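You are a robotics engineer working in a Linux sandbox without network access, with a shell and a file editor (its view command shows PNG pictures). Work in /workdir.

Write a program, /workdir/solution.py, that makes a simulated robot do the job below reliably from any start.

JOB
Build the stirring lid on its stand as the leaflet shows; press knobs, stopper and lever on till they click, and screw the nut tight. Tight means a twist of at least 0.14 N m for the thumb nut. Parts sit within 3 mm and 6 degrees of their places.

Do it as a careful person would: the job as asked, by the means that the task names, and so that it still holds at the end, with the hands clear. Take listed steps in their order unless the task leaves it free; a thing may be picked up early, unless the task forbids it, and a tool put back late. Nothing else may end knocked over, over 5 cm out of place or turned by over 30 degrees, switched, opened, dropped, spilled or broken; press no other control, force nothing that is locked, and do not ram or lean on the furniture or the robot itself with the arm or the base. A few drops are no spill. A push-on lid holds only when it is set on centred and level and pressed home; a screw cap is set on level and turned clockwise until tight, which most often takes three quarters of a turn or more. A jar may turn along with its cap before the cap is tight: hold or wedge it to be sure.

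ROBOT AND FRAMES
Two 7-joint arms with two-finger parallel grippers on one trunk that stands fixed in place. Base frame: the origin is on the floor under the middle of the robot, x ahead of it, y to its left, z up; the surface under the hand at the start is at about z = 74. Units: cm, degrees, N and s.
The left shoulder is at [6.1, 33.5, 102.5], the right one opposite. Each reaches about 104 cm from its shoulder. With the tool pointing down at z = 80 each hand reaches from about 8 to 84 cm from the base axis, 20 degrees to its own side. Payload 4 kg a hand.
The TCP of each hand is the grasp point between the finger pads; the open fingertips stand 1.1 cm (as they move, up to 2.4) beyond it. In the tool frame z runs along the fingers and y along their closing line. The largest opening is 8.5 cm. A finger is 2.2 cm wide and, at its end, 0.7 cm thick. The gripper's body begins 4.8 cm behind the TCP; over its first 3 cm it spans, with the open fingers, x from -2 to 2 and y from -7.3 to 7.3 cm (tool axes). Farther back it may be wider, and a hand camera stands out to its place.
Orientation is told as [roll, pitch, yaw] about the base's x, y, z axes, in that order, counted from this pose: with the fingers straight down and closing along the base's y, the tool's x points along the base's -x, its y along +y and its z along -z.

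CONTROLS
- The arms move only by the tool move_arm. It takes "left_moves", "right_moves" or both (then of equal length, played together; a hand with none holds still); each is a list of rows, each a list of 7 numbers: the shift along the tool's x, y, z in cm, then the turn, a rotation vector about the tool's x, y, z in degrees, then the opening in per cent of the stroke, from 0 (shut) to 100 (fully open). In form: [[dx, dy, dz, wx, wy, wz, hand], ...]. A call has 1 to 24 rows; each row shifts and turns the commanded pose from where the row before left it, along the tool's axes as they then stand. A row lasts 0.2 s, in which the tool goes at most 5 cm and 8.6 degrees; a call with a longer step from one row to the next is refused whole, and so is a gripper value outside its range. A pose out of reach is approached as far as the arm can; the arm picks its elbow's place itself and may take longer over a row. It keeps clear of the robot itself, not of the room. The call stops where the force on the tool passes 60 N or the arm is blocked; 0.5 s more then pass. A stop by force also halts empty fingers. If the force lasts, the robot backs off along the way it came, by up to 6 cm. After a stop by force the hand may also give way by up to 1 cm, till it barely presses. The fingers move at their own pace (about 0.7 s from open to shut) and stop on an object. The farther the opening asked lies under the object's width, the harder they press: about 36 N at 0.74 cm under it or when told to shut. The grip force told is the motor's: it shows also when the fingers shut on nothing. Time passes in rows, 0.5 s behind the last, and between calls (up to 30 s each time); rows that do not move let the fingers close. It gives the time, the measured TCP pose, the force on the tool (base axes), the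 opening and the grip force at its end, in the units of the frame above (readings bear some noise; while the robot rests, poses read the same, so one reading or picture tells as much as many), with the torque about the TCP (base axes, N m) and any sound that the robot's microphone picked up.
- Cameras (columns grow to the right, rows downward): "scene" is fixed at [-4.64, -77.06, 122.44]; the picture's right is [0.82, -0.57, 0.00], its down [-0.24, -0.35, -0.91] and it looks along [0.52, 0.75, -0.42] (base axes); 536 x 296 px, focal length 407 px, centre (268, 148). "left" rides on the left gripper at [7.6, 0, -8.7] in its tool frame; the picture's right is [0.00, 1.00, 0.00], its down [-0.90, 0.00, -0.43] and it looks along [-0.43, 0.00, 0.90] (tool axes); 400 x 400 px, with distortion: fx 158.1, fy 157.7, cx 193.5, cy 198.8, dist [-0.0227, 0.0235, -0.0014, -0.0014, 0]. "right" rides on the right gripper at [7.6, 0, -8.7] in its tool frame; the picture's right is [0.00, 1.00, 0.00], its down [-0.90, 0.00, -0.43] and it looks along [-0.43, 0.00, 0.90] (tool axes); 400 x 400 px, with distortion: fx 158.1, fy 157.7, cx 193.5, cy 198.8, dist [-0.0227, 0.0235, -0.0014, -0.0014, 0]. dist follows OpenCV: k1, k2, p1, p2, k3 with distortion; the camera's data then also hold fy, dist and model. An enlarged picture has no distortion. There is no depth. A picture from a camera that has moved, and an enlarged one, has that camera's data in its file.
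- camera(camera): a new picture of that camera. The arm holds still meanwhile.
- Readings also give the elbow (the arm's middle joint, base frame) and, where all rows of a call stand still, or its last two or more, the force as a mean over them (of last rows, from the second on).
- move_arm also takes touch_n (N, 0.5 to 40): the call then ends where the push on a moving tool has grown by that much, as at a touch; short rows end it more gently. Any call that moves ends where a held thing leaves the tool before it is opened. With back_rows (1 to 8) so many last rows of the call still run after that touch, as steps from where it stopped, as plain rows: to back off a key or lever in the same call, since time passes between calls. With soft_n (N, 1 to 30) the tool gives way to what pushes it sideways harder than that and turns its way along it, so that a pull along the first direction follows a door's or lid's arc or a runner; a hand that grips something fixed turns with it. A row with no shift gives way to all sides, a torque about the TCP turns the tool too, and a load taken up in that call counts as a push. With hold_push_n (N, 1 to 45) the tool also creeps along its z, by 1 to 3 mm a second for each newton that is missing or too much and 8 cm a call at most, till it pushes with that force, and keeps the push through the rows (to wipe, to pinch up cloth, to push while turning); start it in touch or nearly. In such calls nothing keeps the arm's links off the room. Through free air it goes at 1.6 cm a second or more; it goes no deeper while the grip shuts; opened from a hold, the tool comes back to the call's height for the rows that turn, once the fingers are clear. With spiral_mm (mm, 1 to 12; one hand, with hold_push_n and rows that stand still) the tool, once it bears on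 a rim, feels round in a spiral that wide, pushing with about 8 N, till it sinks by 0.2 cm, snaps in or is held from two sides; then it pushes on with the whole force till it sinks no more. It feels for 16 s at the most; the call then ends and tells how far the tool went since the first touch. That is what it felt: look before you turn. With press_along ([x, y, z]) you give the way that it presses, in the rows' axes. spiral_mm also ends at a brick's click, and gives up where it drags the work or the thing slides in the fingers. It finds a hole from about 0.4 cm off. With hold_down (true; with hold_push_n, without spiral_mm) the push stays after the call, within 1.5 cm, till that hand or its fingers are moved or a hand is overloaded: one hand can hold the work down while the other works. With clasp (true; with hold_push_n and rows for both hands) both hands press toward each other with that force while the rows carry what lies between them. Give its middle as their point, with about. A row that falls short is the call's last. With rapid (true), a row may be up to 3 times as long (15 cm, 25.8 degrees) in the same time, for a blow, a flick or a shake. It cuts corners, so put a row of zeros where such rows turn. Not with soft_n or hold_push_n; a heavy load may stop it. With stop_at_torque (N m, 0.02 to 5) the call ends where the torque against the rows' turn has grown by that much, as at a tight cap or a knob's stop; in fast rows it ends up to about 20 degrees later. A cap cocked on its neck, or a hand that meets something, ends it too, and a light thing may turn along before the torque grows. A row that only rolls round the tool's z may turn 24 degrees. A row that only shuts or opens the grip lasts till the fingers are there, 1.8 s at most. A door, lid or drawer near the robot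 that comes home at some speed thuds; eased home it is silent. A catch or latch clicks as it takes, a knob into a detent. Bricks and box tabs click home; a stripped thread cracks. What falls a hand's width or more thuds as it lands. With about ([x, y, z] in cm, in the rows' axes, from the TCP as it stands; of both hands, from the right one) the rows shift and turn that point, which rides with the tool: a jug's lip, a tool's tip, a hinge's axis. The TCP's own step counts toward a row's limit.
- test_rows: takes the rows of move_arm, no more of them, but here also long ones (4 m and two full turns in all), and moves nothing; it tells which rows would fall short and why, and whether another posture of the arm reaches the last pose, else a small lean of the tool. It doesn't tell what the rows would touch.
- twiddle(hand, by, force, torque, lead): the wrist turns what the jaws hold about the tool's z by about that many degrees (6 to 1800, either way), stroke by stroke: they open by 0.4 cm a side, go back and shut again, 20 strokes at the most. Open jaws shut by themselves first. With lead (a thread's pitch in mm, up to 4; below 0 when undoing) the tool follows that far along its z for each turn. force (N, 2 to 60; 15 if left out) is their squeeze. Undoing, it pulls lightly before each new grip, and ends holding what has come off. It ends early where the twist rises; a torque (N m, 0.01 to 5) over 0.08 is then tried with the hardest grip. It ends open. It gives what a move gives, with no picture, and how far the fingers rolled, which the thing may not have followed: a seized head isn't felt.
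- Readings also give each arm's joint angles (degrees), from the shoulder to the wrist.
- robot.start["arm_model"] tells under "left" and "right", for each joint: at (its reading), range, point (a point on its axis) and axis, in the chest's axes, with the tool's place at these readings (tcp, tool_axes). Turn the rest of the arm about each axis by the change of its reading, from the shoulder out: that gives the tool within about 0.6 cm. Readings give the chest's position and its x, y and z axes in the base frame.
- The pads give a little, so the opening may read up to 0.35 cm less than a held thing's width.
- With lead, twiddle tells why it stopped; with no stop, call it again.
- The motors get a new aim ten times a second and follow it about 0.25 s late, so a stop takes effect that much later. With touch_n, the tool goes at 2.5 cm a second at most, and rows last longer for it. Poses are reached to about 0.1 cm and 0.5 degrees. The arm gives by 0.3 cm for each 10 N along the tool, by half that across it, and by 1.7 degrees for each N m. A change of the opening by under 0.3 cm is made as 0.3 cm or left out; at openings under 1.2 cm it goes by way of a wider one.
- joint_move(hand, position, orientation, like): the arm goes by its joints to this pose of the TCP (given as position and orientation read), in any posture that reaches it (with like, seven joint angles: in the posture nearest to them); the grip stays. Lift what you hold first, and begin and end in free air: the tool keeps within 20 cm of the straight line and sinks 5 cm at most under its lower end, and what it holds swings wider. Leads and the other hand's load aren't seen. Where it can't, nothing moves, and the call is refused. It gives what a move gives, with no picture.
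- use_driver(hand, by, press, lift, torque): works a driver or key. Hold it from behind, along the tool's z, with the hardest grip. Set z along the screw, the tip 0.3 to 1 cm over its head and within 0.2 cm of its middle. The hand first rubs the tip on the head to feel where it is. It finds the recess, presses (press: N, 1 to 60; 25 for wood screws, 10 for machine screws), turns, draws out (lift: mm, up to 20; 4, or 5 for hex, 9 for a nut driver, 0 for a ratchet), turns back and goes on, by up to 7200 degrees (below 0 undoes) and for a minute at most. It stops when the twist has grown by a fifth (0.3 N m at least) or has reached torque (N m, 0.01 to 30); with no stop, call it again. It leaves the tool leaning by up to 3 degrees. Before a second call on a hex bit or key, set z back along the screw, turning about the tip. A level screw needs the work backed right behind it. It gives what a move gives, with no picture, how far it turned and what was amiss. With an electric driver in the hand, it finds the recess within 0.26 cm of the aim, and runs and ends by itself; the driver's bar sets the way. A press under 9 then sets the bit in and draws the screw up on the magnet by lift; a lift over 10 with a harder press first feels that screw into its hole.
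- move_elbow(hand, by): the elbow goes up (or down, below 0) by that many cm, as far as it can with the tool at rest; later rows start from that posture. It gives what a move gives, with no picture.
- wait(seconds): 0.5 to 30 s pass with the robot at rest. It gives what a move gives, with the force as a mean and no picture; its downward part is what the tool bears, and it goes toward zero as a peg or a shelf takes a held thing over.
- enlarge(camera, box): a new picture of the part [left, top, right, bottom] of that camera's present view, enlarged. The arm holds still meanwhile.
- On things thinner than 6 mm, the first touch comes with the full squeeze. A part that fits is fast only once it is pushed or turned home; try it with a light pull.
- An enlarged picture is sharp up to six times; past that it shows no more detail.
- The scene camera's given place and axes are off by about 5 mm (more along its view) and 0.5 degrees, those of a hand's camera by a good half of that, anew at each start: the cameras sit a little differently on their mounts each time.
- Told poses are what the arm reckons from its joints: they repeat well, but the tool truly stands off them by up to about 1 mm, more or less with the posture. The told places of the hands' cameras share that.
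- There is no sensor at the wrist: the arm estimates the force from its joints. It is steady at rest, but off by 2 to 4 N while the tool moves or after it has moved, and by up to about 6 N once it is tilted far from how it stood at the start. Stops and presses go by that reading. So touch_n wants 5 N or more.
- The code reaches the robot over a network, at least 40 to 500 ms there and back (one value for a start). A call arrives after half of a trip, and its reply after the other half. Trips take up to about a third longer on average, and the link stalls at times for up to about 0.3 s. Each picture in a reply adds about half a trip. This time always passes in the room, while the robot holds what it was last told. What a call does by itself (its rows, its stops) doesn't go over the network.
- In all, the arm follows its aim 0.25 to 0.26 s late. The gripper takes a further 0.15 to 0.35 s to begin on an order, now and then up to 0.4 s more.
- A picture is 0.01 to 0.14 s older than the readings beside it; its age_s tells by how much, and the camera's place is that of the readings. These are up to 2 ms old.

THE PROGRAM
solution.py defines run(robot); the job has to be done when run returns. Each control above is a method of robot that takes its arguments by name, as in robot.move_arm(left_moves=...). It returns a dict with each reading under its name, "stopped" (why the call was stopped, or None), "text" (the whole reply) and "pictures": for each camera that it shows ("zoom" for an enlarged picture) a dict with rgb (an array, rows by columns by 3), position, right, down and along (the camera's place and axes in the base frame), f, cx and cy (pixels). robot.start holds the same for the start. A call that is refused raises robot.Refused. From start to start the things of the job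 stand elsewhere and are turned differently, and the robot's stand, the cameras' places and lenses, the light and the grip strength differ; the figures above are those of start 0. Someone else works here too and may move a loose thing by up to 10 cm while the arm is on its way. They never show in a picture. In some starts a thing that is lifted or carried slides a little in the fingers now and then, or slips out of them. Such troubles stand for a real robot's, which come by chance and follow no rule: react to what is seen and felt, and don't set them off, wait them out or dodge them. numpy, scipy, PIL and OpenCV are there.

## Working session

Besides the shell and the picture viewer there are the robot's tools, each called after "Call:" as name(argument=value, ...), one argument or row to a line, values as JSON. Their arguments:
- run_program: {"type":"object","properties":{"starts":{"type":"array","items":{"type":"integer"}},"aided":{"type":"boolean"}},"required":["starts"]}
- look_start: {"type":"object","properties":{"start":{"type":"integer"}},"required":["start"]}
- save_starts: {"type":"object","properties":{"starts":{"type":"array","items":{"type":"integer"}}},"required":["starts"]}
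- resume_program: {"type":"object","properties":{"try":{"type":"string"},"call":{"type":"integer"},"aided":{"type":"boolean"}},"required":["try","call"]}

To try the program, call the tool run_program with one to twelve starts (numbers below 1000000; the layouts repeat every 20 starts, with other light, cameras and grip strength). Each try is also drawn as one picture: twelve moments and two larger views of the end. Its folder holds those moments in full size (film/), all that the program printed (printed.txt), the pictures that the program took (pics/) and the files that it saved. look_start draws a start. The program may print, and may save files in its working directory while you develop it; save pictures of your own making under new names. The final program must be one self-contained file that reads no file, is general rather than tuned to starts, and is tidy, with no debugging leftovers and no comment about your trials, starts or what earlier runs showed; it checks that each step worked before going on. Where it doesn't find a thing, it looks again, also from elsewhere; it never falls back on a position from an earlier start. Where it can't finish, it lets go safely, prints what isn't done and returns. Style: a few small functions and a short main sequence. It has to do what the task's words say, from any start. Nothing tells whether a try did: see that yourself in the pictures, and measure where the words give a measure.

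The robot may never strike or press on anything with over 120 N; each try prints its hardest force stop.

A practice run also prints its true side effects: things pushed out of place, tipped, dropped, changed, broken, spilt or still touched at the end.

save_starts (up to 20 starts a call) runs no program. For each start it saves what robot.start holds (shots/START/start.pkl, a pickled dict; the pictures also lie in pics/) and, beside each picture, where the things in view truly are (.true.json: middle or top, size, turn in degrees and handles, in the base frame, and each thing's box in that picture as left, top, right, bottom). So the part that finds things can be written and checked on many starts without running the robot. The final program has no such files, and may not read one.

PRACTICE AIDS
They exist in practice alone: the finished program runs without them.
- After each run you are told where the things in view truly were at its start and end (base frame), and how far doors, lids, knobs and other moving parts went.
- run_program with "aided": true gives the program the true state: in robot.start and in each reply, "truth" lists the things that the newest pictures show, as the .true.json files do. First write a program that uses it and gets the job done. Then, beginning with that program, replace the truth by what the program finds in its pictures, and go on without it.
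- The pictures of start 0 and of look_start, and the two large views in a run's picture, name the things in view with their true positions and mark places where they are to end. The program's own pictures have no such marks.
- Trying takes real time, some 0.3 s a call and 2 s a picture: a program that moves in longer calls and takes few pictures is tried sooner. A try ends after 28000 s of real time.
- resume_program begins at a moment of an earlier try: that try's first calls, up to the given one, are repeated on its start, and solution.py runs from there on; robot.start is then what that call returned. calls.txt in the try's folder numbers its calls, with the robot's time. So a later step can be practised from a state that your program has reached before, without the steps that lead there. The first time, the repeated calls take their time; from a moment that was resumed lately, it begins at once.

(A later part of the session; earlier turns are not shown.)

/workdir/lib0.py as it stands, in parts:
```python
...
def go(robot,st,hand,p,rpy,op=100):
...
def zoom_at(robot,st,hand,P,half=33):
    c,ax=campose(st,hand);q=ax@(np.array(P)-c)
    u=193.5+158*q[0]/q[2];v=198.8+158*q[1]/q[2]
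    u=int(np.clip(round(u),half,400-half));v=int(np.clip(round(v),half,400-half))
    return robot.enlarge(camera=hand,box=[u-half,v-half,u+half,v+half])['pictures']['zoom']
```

View /workdir/v/a.png

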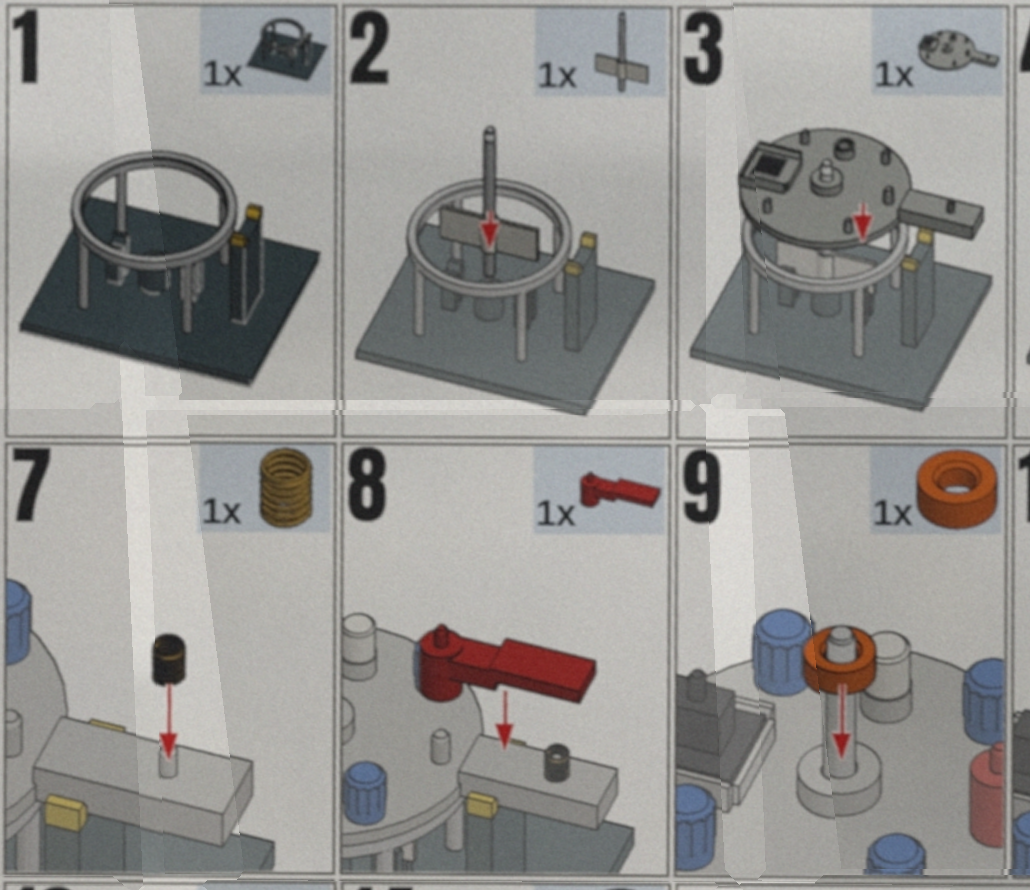

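View /workdir/v/b.png

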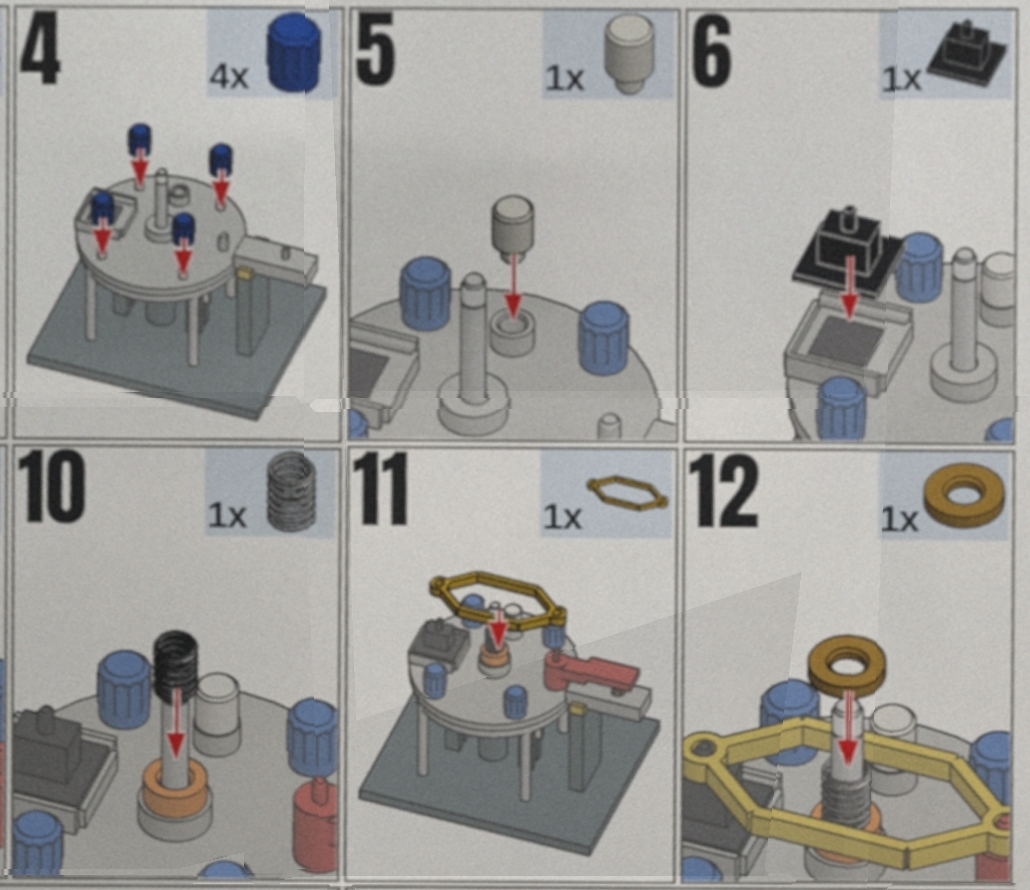

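View /workdir/v/c.png

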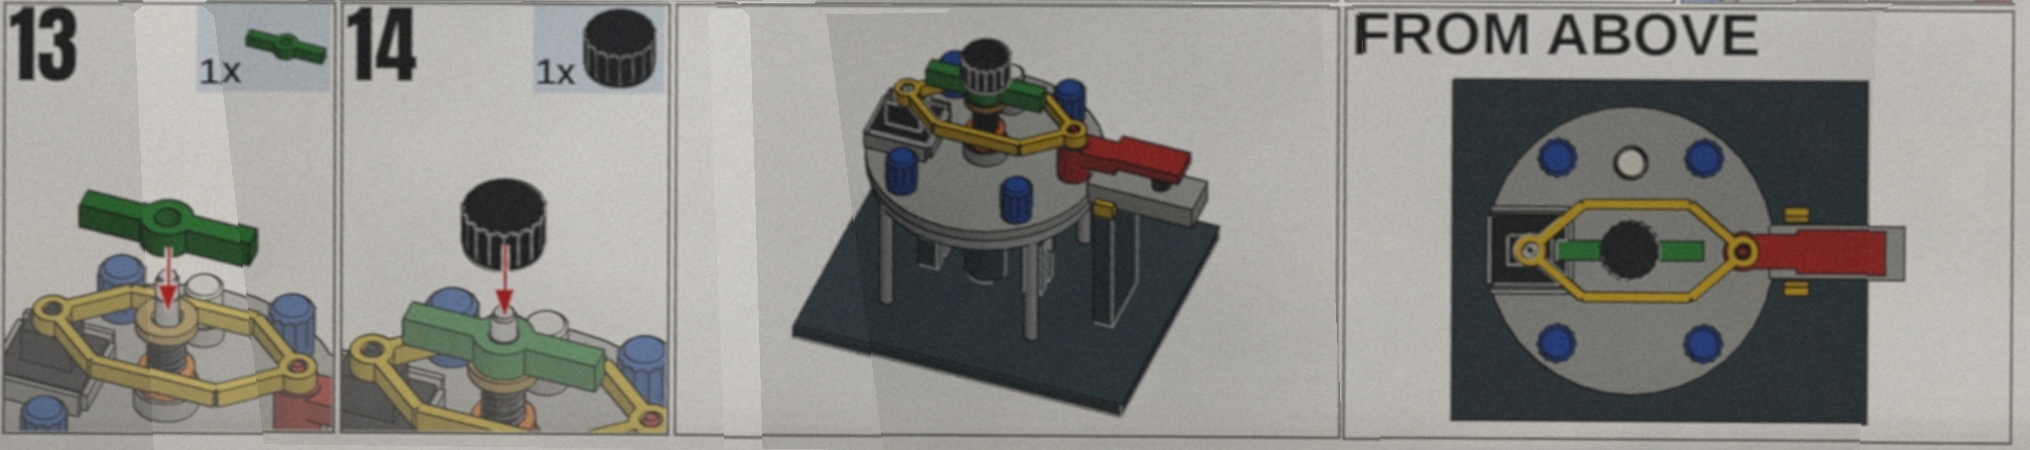

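```bash
cd /workdir; python3 -c "
import cv2,numpy as np,pickle
ims=[];il=[]
for s in range(20):
    d=pickle.load(open(f'shots/{s}/start.pkl','rb'))
    print(s,d['left_position'],d['right_position'],d['left_orientation'],d['right_orientation'],d['left_joint angles'],d['right_joint angles'],d['pictures']['scene']['position'],d['pictures']['right']['f'])
    a=d['pictures']['scene']['rgb'][...,::-1].copy();cv2.putText(a,str(s),(5,25),0,1,(0,0,255),2);ims.append(cv2.resize(a,(402,222),interpolation=cv2.INTER_AREA))
cv2.imwrite('v/a.png',np.vstack([np.hstack(ims[i:i+4]) for i in range(0,20,4)]))
"
cat > solution.py <<'E'
import sys; sys.path.insert(0,'/workdir')
from lib0 import *
def run(robot):
    st=robot.start
    T={}
    T=dict(shutter=[47.4,-17.9,76.4],sspring=[39.4,-18.8,75.8],seal=[41.9,-12.7,75.6],lspring=[45.9,-24.2,76.1],washer=[47.4,-12.7,76.1],bar=[53.4,-13.2,75.7],k1=[34.9,-7.1,75],k2=[42.4,-16.4,75.9],k3=[36.4,-23.1,76.2],k4=[31.2,-29.6,74.7],stopper=[52.4,-36.7,74.7],lever=[52.4,-26,76.7],nut=[34.9,-17.4,76])
    out={}
    st=go(robot,st,'left',[40,28,100],[0,0,0])
    for i,(p,rpy) in enumerate((([46,-20,92],[0,0,0]),([40,-20,85],[0,-30,0]),([44,-24,85],[40,0,0]))):
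        st=go(robot,st,'right',p,rpy)
        out['R',i]=robot.camera(camera='right')['pictures']['right']
        for k,P in T.items():
            out[k,i]=zoom_at(robot,st,'right',P,40 if k in('bar','lever') else 33)
    pickle.dump(out,open('parts.pkl','wb'))
E
```

```text
0 [45.0, 9.59, 106.07] [41.76, -34.83, 108.77] [0.0, 0.0, 0.1] [0.0, -0.1, 0.0] [14.9, 22.0, -24.1, 78.4, 8.9, 81.5, 141.2] [115.6, -36.7, 76.5, 93.6, 35.8, 95.0, 141.4] [ -4.64 -77.06 122.44] 158.1
1 [53.45, 10.01, 100.33] [46.4, -28.35, 106.71] [0.0, 0.0, 0.1] [0.0, -0.1, 0.0] [9.9, 34.8, -29.4, 70.5, 16.6, 78.8, 141.9] [-41.0, 33.3, -81.1, 85.7, 32.9, 88.7, 140.9] [ 29.98 -75.95 119.37] 158.1
2 [49.99, 21.32, 105.38] [50.83, -19.07, 101.03] [0.0, 0.0, 0.0] [0.0, 0.1, 0.0] [-3.3, 22.7, -27.3, 79.3, 10.3, 80.4, 156.1] [-13.3, 32.2, -51.1, 81.8, 25.1, 77.9, 141.3] [  9.06  28.51 208.98] 158.1
3 [44.65, 10.61, 107.48] [46.48, -28.24, 103.8] [0.0, 0.1, 0.1] [0.1, 0.0, 0.0] [13.0, 20.7, -25.2, 77.7, 8.7, 83.5, 142.2] [-41.2, 37.2, -83.5, 89.7, 36.9, 86.2, 136.5] [ -5.95 -73.64 106.56] 158.1
4 [53.9, 6.73, 108.49] [49.29, -38.95, 108.53] [0.0, 0.1, 0.0] [0.0, -0.1, 0.1] [19.6, 35.2, -20.4, 52.2, 11.6, 94.3, 144.4] [34.9, 26.3, 68.9, 80.4, -24.4, 89.5, -147.9] [  9.66 -81.39 116.42] 158.1
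5 [45.04, 9.4, 102.81] [48.33, -25.03, 103.52] [0.0, -0.1, 0.1] [0.1, -0.2, 0.0] [13.0, 23.6, -27.3, 82.8, 11.0, 76.1, 139.1] [-31.6, 33.0, -70.5, 86.1, 31.2, 82.6, 140.1] [ -2.13 -67.83 116.88] 158.1
6 [45.42, 7.22, 106.01] [48.88, -34.49, 101.18] [0.0, 0.0, 0.0] [0.0, -0.1, 0.2] [20.9, 23.7, -19.2, 75.3, 7.7, 82.3, 140.3] [41.6, 28.0, 66.9, 92.5, -26.3, 77.1, -151.0] [  -3.7  -111.63  125.95] 158.1
7 [54.15, 4.99, 106.24] [55.93, -39.54, 99.39] [0.0, 0.0, 0.1] [-0.2, -0.1, 0.1] [20.7, 36.9, -21.3, 53.6, 12.6, 91.4, 142.3] [28.4, 40.8, 68.3, 79.7, -37.5, 83.9, -141.6] [ -9.56 -71.41 108.45] 158.1
8 [45.28, 7.94, 109.35] [49.54, -38.38, 102.9] [0.0, -0.1, 0.0] [0.0, -0.1, 0.1] [20.3, 22.4, -19.3, 71.0, 7.2, 87.7, 141.5] [29.6, 24.4, 55.0, 88.2, -20.2, 78.0, -152.7] [ -9.05 -75.24 108.68] 158.1
9 [43.09, 15.97, 108.96] [50.71, -19.56, 103.62] [0.2, -0.1, -0.2] [0.0, 0.0, -0.1] [-0.3, 16.1, -33.9, 82.4, 9.2, 84.2, 146.7] [-14.1, 30.8, -51.9, 79.0, 24.0, 81.6, 142.8] [  3.69 -71.03 105.22] 158.1
10 [44.88, 10.03, 103.39] [47.28, -26.82, 104.74] [0.0, 0.0, 0.1] [0.0, 0.0, 0.0] [8.8, 23.8, -32.7, 82.7, 12.9, 77.3, 137.8] [-37.3, 35.4, -79.5, 86.6, 34.8, 86.7, 137.9] [-23.74 -95.72 110.79] 158.1
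11 [45.18, 8.54, 105.9] [44.77, -30.83, 108.36] [0.0, 0.0, 0.0] [0.0, -0.1, 0.0] [18.4, 22.6, -20.6, 77.4, 7.8, 81.4, 141.3] [-48.0, 32.0, -85.6, 86.2, 31.9, 90.8, 143.7] [  7.91 -72.21 112.09] 158.1
12 [52.76, 13.05, 99.86] [47.63, -26.11, 108.3] [0.0, 0.0, 0.2] [0.0, 0.0, 0.1] [2.7, 33.8, -36.0, 75.3, 19.6, 77.0, 141.5] [-33.8, 30.4, -72.9, 80.4, 29.0, 89.7, 143.5] [ 10.35 -73.17 111.47] 158.1
13 [51.67, 16.92, 103.35] [50.53, -19.93, 100.62] [0.0, 0.0, 0.0] [0.0, 0.0, 0.0] [-3.8, 29.7, -39.0, 76.0, 18.4, 80.6, 145.5] [-14.1, 31.2, -49.8, 83.5, 24.0, 76.4, 142.8] [  7.02 -66.04 112.87] 158.1
14 [54.18, 4.12, 107.74] [51.76, -40.65, 103.38] [0.0, 0.0, 0.1] [0.0, -0.1, 0.0] [24.6, 37.1, -14.9, 49.4, 9.0, 94.4, 144.1] [28.0, 30.5, 62.6, 82.7, -27.0, 82.9, -145.5] [  1.03 -85.65 113.22] 158.1
15 [45.48, 6.98, 108.65] [48.12, -41.6, 109.86] [0.0, 0.0, 0.1] [0.0, -0.1, 0.2] [21.1, 23.6, -19.7, 70.6, 7.9, 87.1, 140.2] [33.4, 26.1, 72.8, 79.6, -24.9, 91.9, -143.2] [  8.03 -85.11 113.15] 158.1
16 [37.54, 2.46, 100.88] [44.7, -30.96, 108.84] [-0.1, 0.0, 0.0] [0.1, -0.1, 0.0] [25.6, 22.0, -26.2, 88.7, 10.0, 71.6, 126.7] [-48.2, 31.3, -85.1, 85.6, 31.1, 91.2, 144.7] [ -4.17 -71.99 116.62] 158.1
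17 [52.47, 14.44, 102.49] [47.22, -26.98, 103.86] [0.0, -0.1, 0.1] [0.0, 0.0, 0.0] [-1.6, 32.9, -41.6, 73.7, 21.5, 81.1, 141.3] [-37.9, 36.6, -80.5, 88.0, 36.1, 86.0, 136.7] [ -4.01 -72.05 117.76] 158.1
18 [45.15, 8.71, 108.1] [51.54, -35.77, 99.96] [0.0, 0.0, 0.0] [-0.1, -0.1, 0.0] [17.6, 22.1, -21.9, 74.1, 8.1, 85.3, 141.3] [30.6, 28.1, 53.1, 88.7, -22.9, 74.7, -154.7] [ 19.25 -79.32 117.08] 158.1
19 [37.42, 3.76, 102.28] [53.77, -48.78, 99.49] [0.0, 0.0, 0.0] [0.0, 0.1, 0.2] [24.2, 20.0, -26.0, 88.7, 9.0, 73.4, 128.6] [10.1, 34.2, 49.9, 79.1, -25.9, 78.5, -140.0] [ -4.68 -86.36 110.83] 158.1
```

View /workdir/v/a.png

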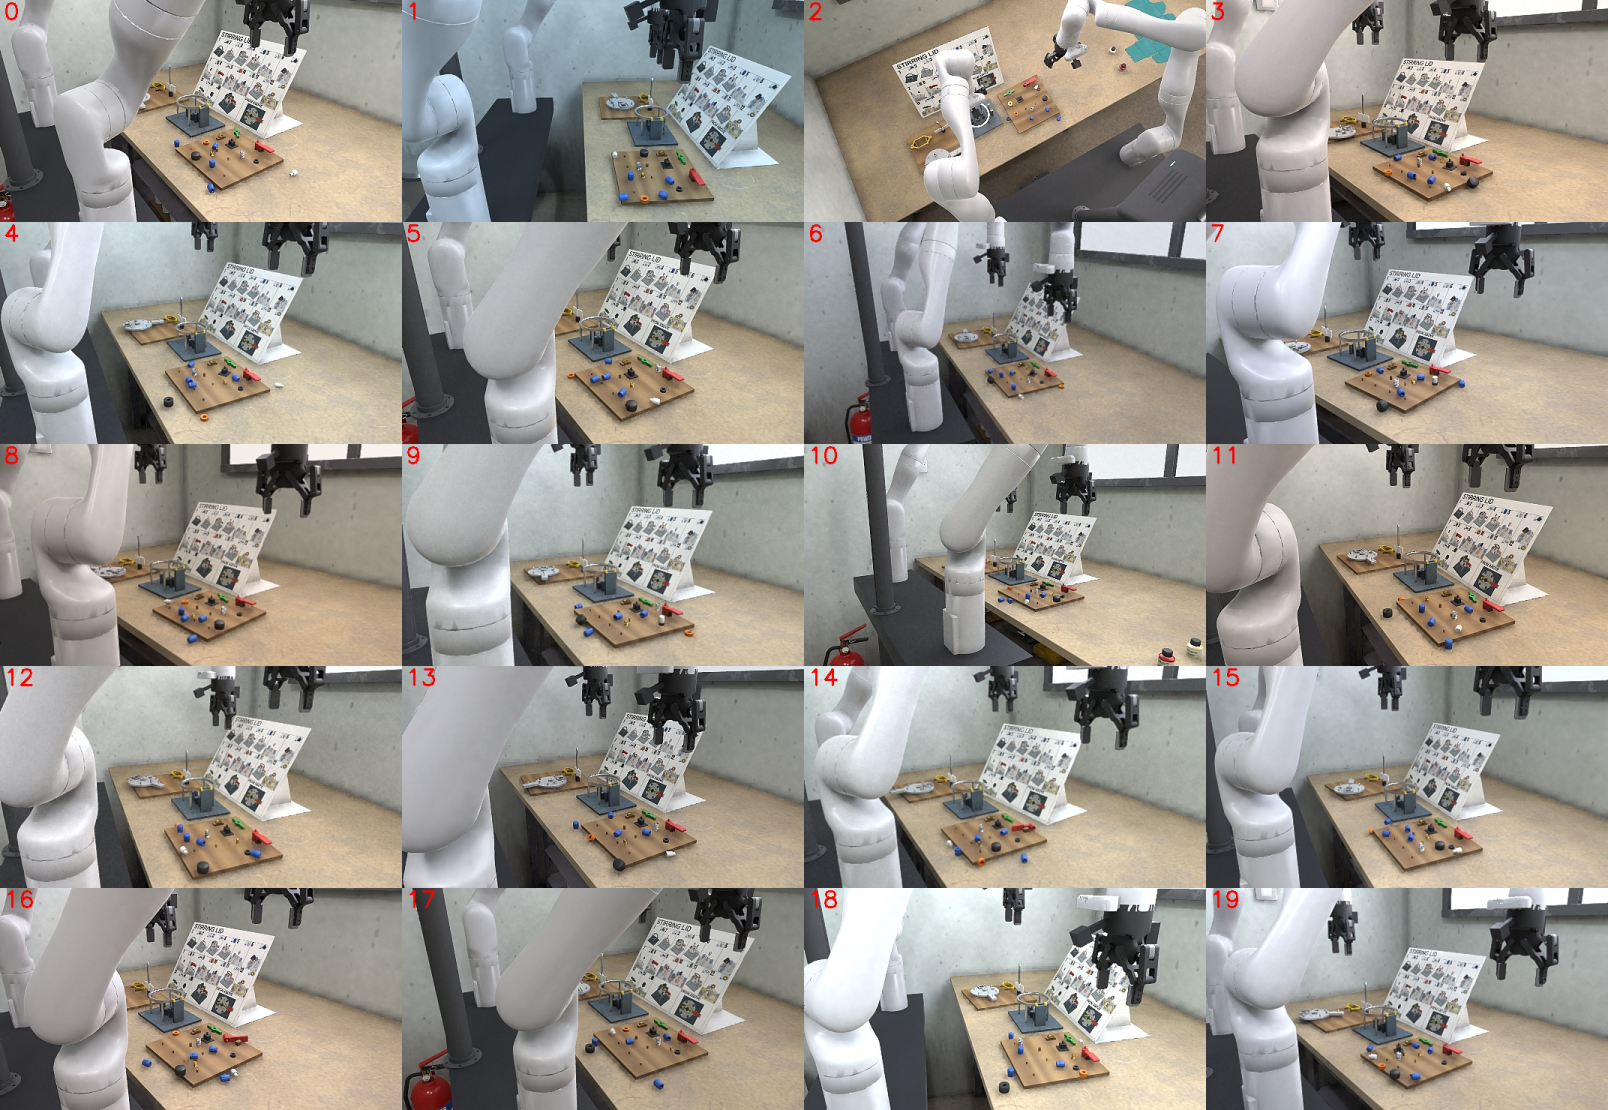

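Call:
run_program(
  starts=[0],
)

```text
start 0: the program ran to its end; ended at 14 s after 46 calls; force stops 0; side effects: none; picture: runs/005_start0/film.png
truly, at the start (base frame, cm): stirring paddle middle [52.0, 27.0, 81.9], turned -90.0 degrees; pouring lid middle [37.8, 28.7, 76.6], turned -100.0 degrees; spout shutter middle [47.4, -17.9, 76.4], turned -90.0 degrees; short spring middle [39.4, -18.8, 75.8], turned -166.0 degrees; link frame middle [52.0, 37.8, 76.3], turned -90.0 degrees; shaft seal middle [41.9, -12.7, 75.6], turned -90.0 degrees; long spring middle [45.9, -24.2, 76.1], turned -135.0 degrees; thrust washer middle [47.4, -12.7, 76.1], turned -90.0 degrees; drive bar middle [53.4, -13.2, 75.7], turned -123.0 degrees; clamp knob middle [34.9, -7.1, 75.0], turned 96.0 degrees; clamp knob middle [42.4, -16.4, 75.9], turned 35.0 degrees; clamp knob middle [36.4, -23.1, 76.2], turned -90.0 degrees; clamp knob middle [31.2, -29.6, 74.7], turned 162.0 degrees; vent stopper middle [52.4, -36.7, 74.7], turned -90.0 degrees; thumb lever middle [52.4, -26.0, 76.7], turned -90.0 degrees; thumb nut middle [34.9, -17.4, 76.0], turned -65.0 degrees
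truly, at the end (base frame, cm): stirring paddle middle [52.0, 27.0, 81.9], turned -90.0 degrees; pouring lid middle [37.8, 28.7, 76.6], turned -100.0 degrees; spout shutter middle [47.4, -17.9, 76.4], turned -90.0 degrees; short spring middle [39.4, -18.8, 75.8], turned -166.0 degrees; link frame middle [52.0, 37.8, 76.3], turned -90.0 degrees; shaft seal middle [41.9, -12.7, 75.6], turned -90.0 degrees; long spring middle [45.9, -24.2, 76.1], turned -135.0 degrees; thrust washer middle [47.4, -12.7, 76.1], turned -90.0 degrees; drive bar middle [53.4, -13.2, 75.7], turned -123.0 degrees; clamp knob middle [34.9, -7.1, 75.0], turned 96.0 degrees; clamp knob middle [42.4, -16.4, 75.9], turned 35.0 degrees; clamp knob middle [36.4, -23.1, 76.2], turned -90.0 degrees; clamp knob middle [31.2, -29.6, 74.7], turned 162.0 degrees; vent stopper middle [52.4, -36.7, 74.7], turned -90.0 degrees; thumb lever middle [52.4, -26.0, 76.7], turned -90.0 degrees; thumb nut middle [34.9, -17.4, 76.0], turned -65.0 degrees
left [40.01, 28.07, 100.03] [-0.1, 0.0, 0.1] None [-9.0, 8.9, -19.6, 106.3, 3.2, 65.3, 168.3]
right [45.99, -19.99, 91.94] [-0.1, 0.1, 0.0] None [150.2, -45.4, 102.4, 104.0, 47.2, 71.6, 118.2]
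right [40.16, -20.04, 85.27] [-0.1, -29.2, 0.2] None [167.8, -29.0, 124.5, 145.1, 103.9, 40.7, 48.1]
right [44.08, -24.01, 84.99] [40.1, 0.1, -0.2] None [116.7, -76.2, 93.4, 117.5, 49.2, 50.8, 139.9]
```

```bash
cd /workdir; python3 -c "
import cv2,numpy as np,pickle
o=pickle.load(open('runs/005_start0/parts.pkl','rb'))
ks=['R','shutter','sspring','seal','lspring','washer','bar','k1','k2','k3','k4','stopper','lever','nut']
for n,kk in (('a',ks[:5]),('b',ks[5:10]),('c',ks[10:])):
  cv2.imwrite(f'v/{n}.png',cv2.resize(np.vstack([np.hstack([o[k,i]['rgb'][::-1,::-1,::-1] for k in kk]) for i in range(3)]),None,fx=.8,fy=.8,interpolation=cv2.INTER_AREA))
"
```

```text
(no output)
```

View /workdir/v/a.png

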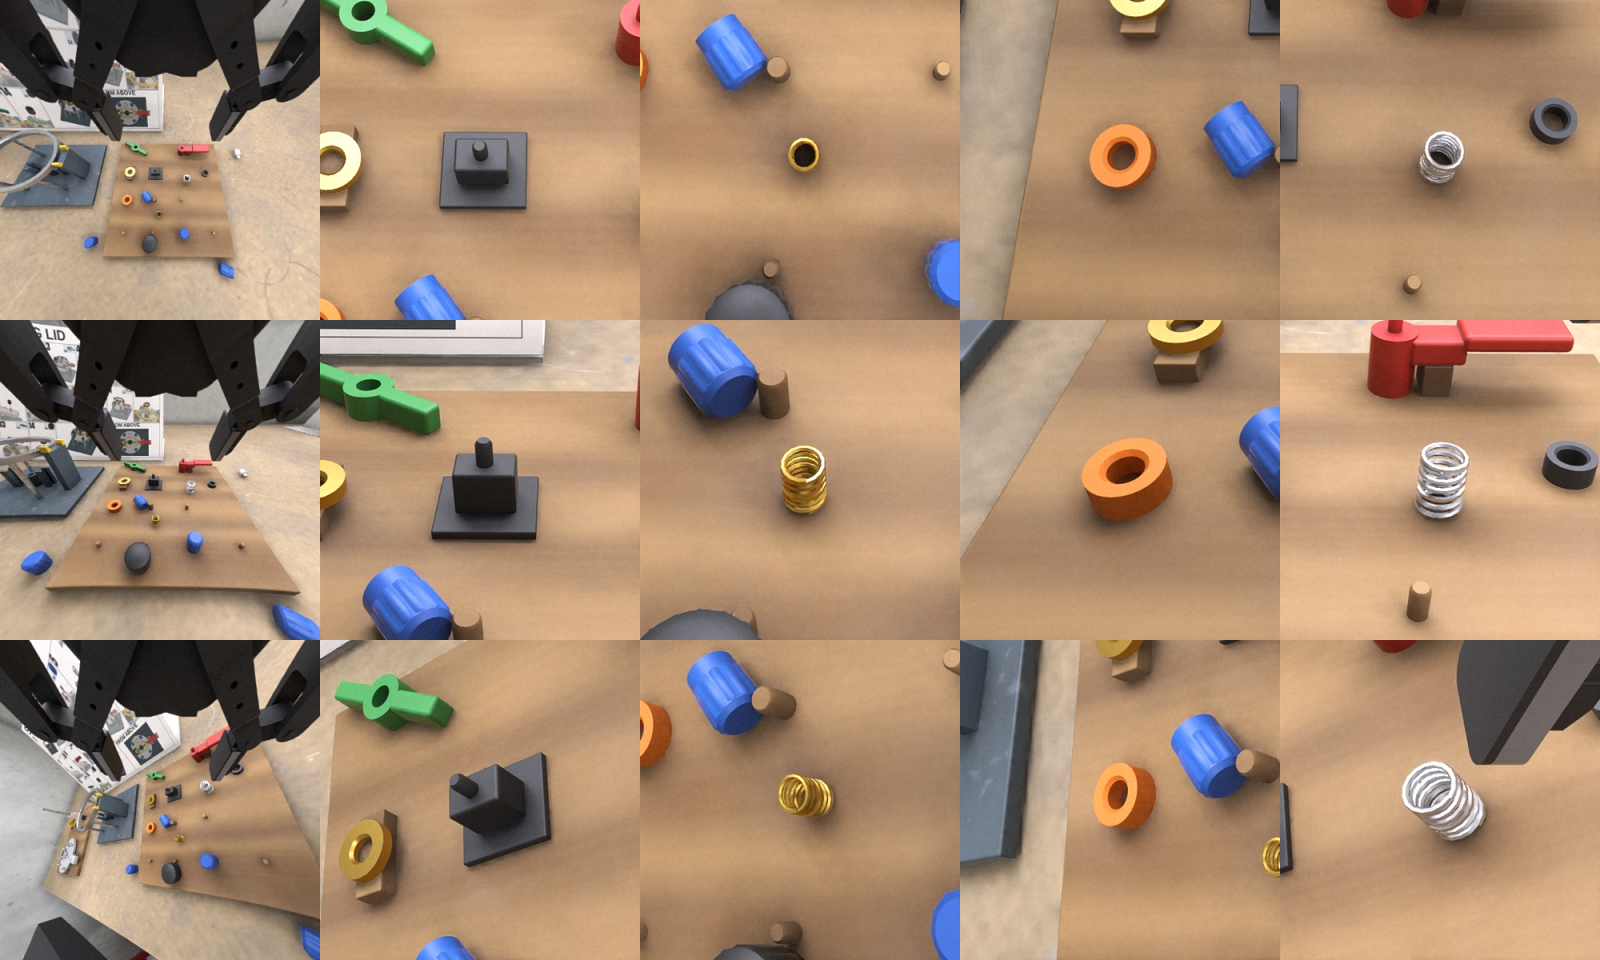

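View /workdir/v/b.png

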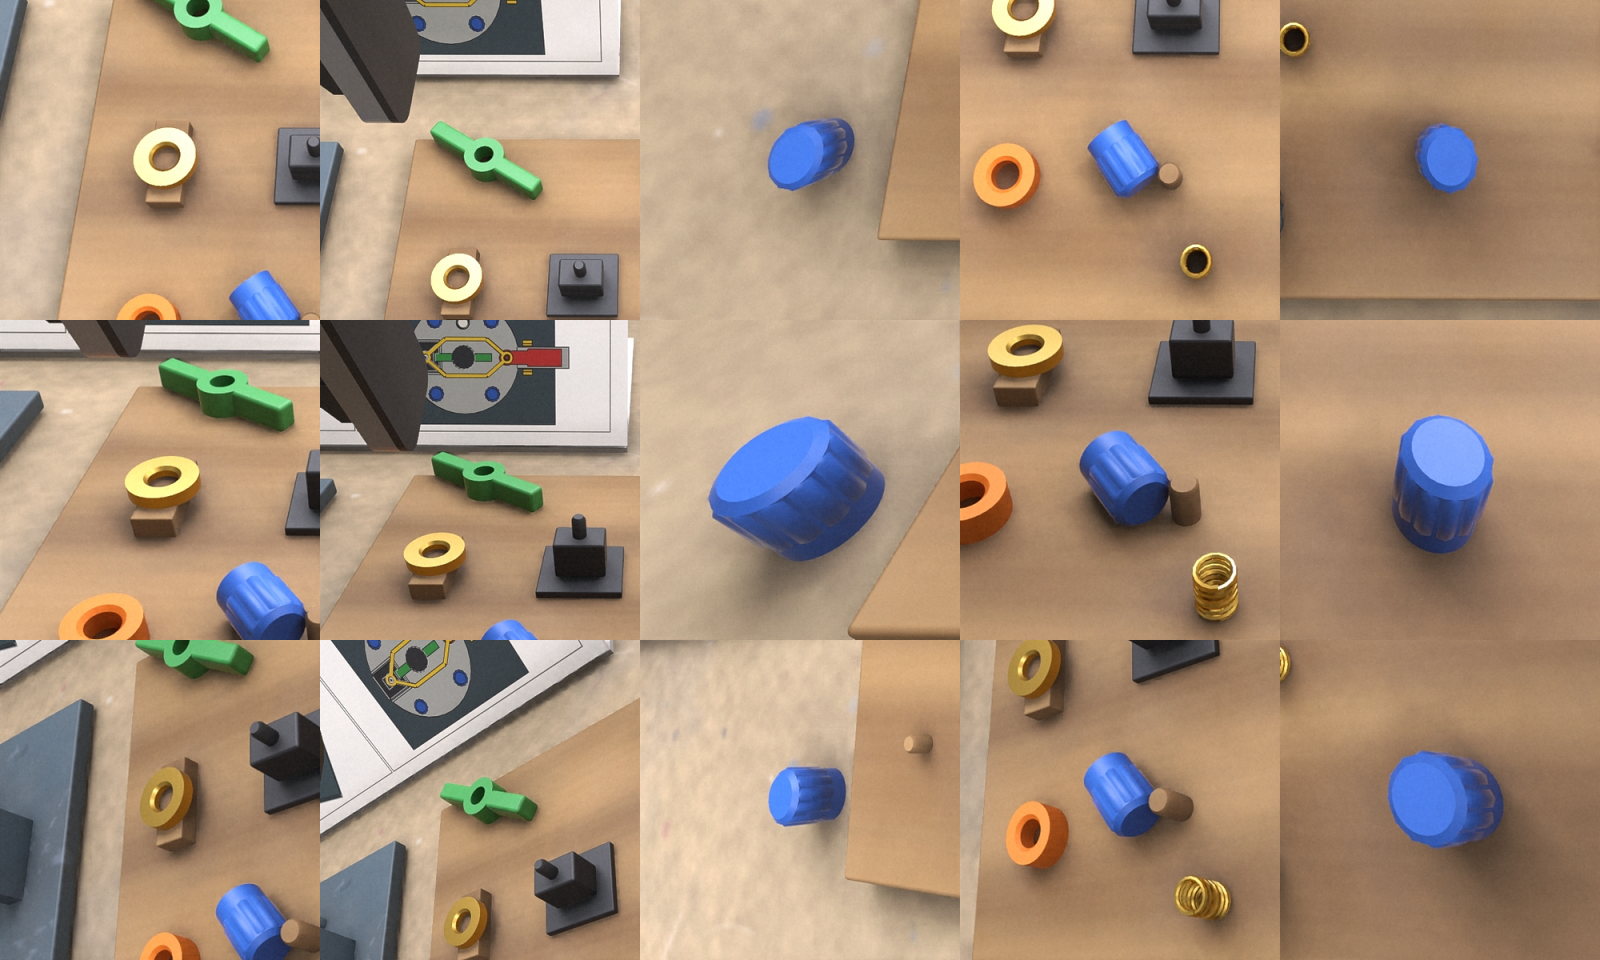

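View /workdir/v/c.png

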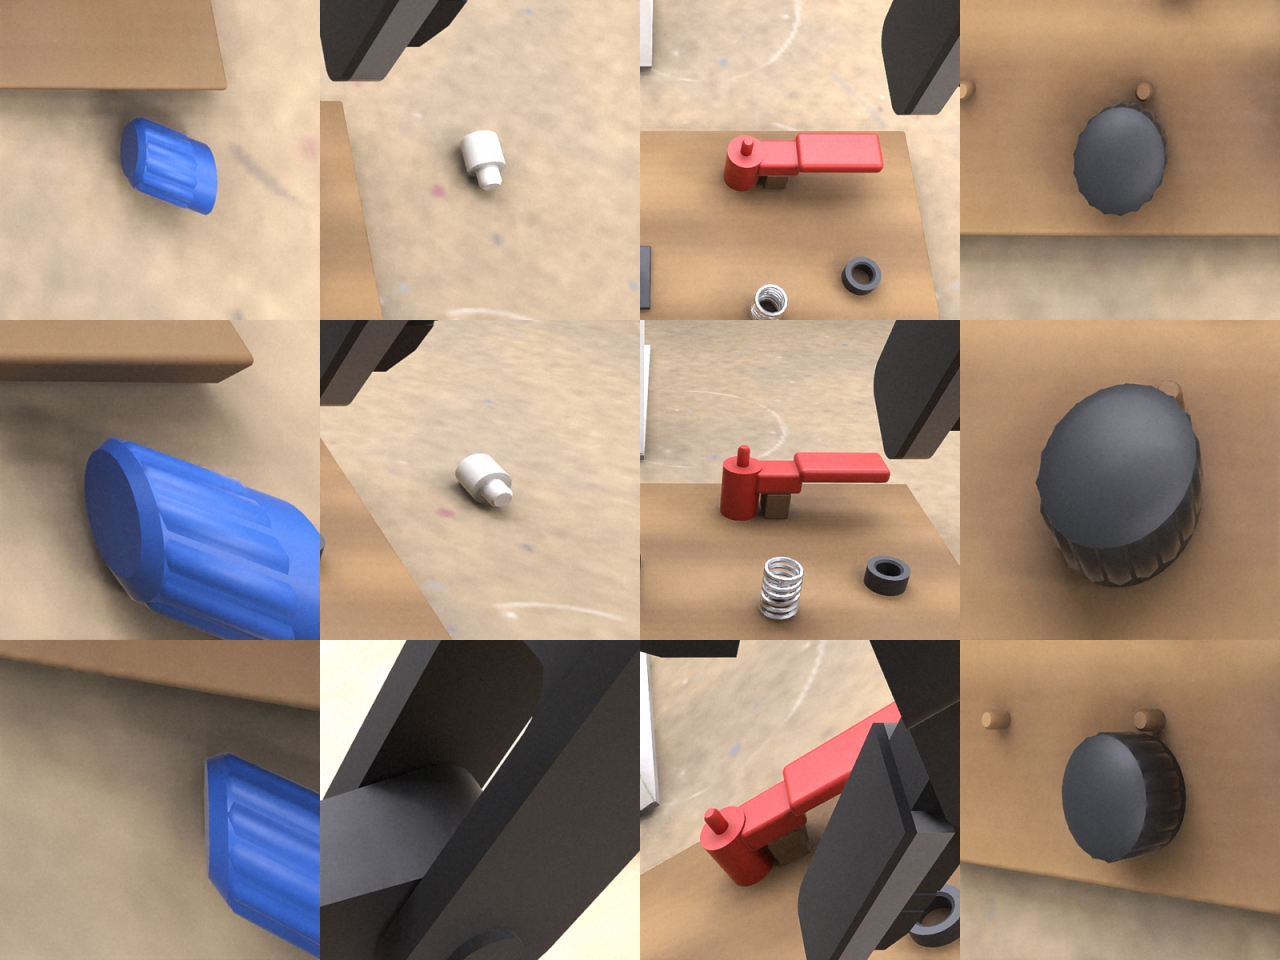

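```bash
cd /workdir; cat > solution.py <<'E'
import sys; sys.path.insert(0,'/workdir')
from lib0 import *
def run(robot):
    st=robot.start
    out={}
    st=go(robot,st,'right',[40,-35,100],[0,0,0])
    for i,(p,rpy) in enumerate((([54,3,98],[0,15,0]),([46,3,90],[0,-25,0]),([48,6,92],[-30,0,0]))):
        st=go(robot,st,'left',p,rpy)
        out['S',i]=zoom_at(robot,st,'left',[48,2,78],80)
        out['S2',i]=zoom_at(robot,st,'left',[48,3,76],40)
        out['S3',i]=zoom_at(robot,st,'left',[48,-4,81],33)
    st=go(robot,st,'left',[48,20,100],[0,0,0])
    for i,(p,rpy) in enumerate((([48,30,97],[0,10,0]),([40,30,88],[0,-25,0]),([46,38,92],[-30,0,0]))):
        st=go(robot,st,'left',p,rpy)
        out['L',i]=zoom_at(robot,st,'left',[38,29,76],80)
        out['L2',i]=zoom_at(robot,st,'left',[38.3,31.3,76],45)
        out['P',i]=zoom_at(robot,st,'left',[52,27,81],60)
        out['P2',i]=zoom_at(robot,st,'left',[52,27,87],33)
        out['F',i]=zoom_at(robot,st,'left',[52,37.8,76],45)
        st=go(robot,st,'left',[p[0],p[1],97],rpy)
    pickle.dump(out,open('parts.pkl','wb'))
E
```

```text
(no output)
```

Call:
run_program(
  starts=[0],
)

```text
start 0: the program ran to its end; ended at 22 s after 35 calls; force stops 0; side effects: none; picture: runs/006_start0/film.png
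truly, at the start (base frame, cm): stirring paddle middle [52.0, 27.0, 81.9], turned -90.0 degrees; pouring lid middle [37.8, 28.7, 76.6], turned -100.0 degrees; spout shutter middle [47.4, -17.9, 76.4], turned -90.0 degrees; short spring middle [39.4, -18.8, 75.8], turned -166.0 degrees; link frame middle [52.0, 37.8, 76.3], turned -90.0 degrees; shaft seal middle [41.9, -12.7, 75.6], turned -90.0 degrees; long spring middle [45.9, -24.2, 76.1], turned -135.0 degrees; thrust washer middle [47.4, -12.7, 76.1], turned -90.0 degrees; drive bar middle [53.4, -13.2, 75.7], turned -123.0 degrees; clamp knob middle [34.9, -7.1, 75.0], turned 96.0 degrees; clamp knob middle [42.4, -16.4, 75.9], turned 35.0 degrees; clamp knob middle [36.4, -23.1, 76.2], turned -90.0 degrees; clamp knob middle [31.2, -29.6, 74.7], turned 162.0 degrees; vent stopper middle [52.4, -36.7, 74.7], turned -90.0 degrees; thumb lever middle [52.4, -26.0, 76.7], turned -90.0 degrees; thumb nut middle [34.9, -17.4, 76.0], turned -65.0 degrees
truly, at the end (base frame, cm): stirring paddle middle [52.0, 27.0, 81.9], turned -90.0 degrees; pouring lid middle [37.8, 28.7, 76.6], turned -100.0 degrees; spout shutter middle [47.4, -17.9, 76.4], turned -90.0 degrees; short spring middle [39.4, -18.8, 75.8], turned -166.0 degrees; link frame middle [52.0, 37.8, 76.3], turned -90.0 degrees; shaft seal middle [41.9, -12.7, 75.6], turned -90.0 degrees; long spring middle [45.9, -24.2, 76.1], turned -135.0 degrees; thrust washer middle [47.4, -12.7, 76.1], turned -90.0 degrees; drive bar middle [53.4, -13.2, 75.7], turned -123.0 degrees; clamp knob middle [34.9, -7.1, 75.0], turned 96.0 degrees; clamp knob middle [42.4, -16.4, 75.9], turned 35.0 degrees; clamp knob middle [36.4, -23.1, 76.2], turned -90.0 degrees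; clamp knob middle [31.2, -29.6, 74.7], turned 162.0 degrees; vent stopper middle [52.4, -36.7, 74.7], turned -90.0 degrees; thumb lever middle [52.4, -26.0, 76.7], turned -90.0 degrees; thumb nut middle [34.9, -17.4, 76.0], turned -65.0 degrees
right [39.95, -35.04, 100.03] [0.0, -0.1, 0.1] None [114.1, -41.0, 79.3, 109.0, 40.6, 82.4, 135.5]
left [53.95, 2.97, 97.96] [0.1, 15.2, 0.1] None [20.9, 51.8, -22.5, 42.4, 8.6, 100.5, 143.4]
left [46.09, 3.09, 90.0] [-0.2, -25.1, -0.1] None [43.0, 25.9, -6.4, 109.8, 40.5, 33.6, 99.8]
left [47.99, 5.92, 92.04] [-29.8, -0.4, -0.2] None [-19.0, 40.2, -54.7, 101.8, 8.1, 38.6, 150.3]
left [47.94, 20.03, 99.94] [-0.3, 0.3, 0.5] None [-13.5, 26.9, -46.0, 89.2, 19.6, 72.4, 144.2]
left [48.05, 30.0, 97.03] [-0.2, 10.1, -0.2] None [-23.5, 33.4, -44.2, 86.1, 19.7, 79.5, 157.2]
left [48.06, 30.01, 97.04] [0.0, 10.0, -0.1] None [-23.4, 33.3, -44.1, 86.1, 19.8, 79.5, 157.0]
left [39.99, 30.04, 87.93] [0.4, -25.3, 0.1] None [-15.8, 11.3, -27.6, 143.1, 79.5, 10.1, 92.5]
left [40.07, 30.09, 97.11] [0.0, -25.1, -0.2] None [-97.5, 10.4, -110.7, 131.4, 29.4, 30.4, 146.1]
left [43.56, 35.08, 94.02] [-17.3, -10.1, 1.6] stopped in row 5 (left hand): the arm was blocked (upper arm on something outside); the commanded pose is now the measured one [-72.0, 37.4, -79.8, 114.8, 27.2, 48.4, 161.9]
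left [43.93, 35.57, 94.65] [-18.5, -9.1, 1.6] stopped in row 2 (left hand): the arm was blocked (upper arm on something outside); the commanded pose is now the measured one [-71.8, 37.4, -78.3, 112.3, 23.9, 50.6, 165.6]
```

```bash
cd /workdir; python3 -c "
import cv2,numpy as np,pickle
o=pickle.load(open('runs/006_start0/parts.pkl','rb'))
for n,kk in (('a',['S','S2','S3']),('b',['L','L2','P','P2','F'])):
  cv2.imwrite(f'v/{n}.png',np.vstack([np.hstack([o[k,i]['rgb'][::-1,::-1,::-1] for k in kk]) for i in range(3)]))
"
```

```text
(no output)
```

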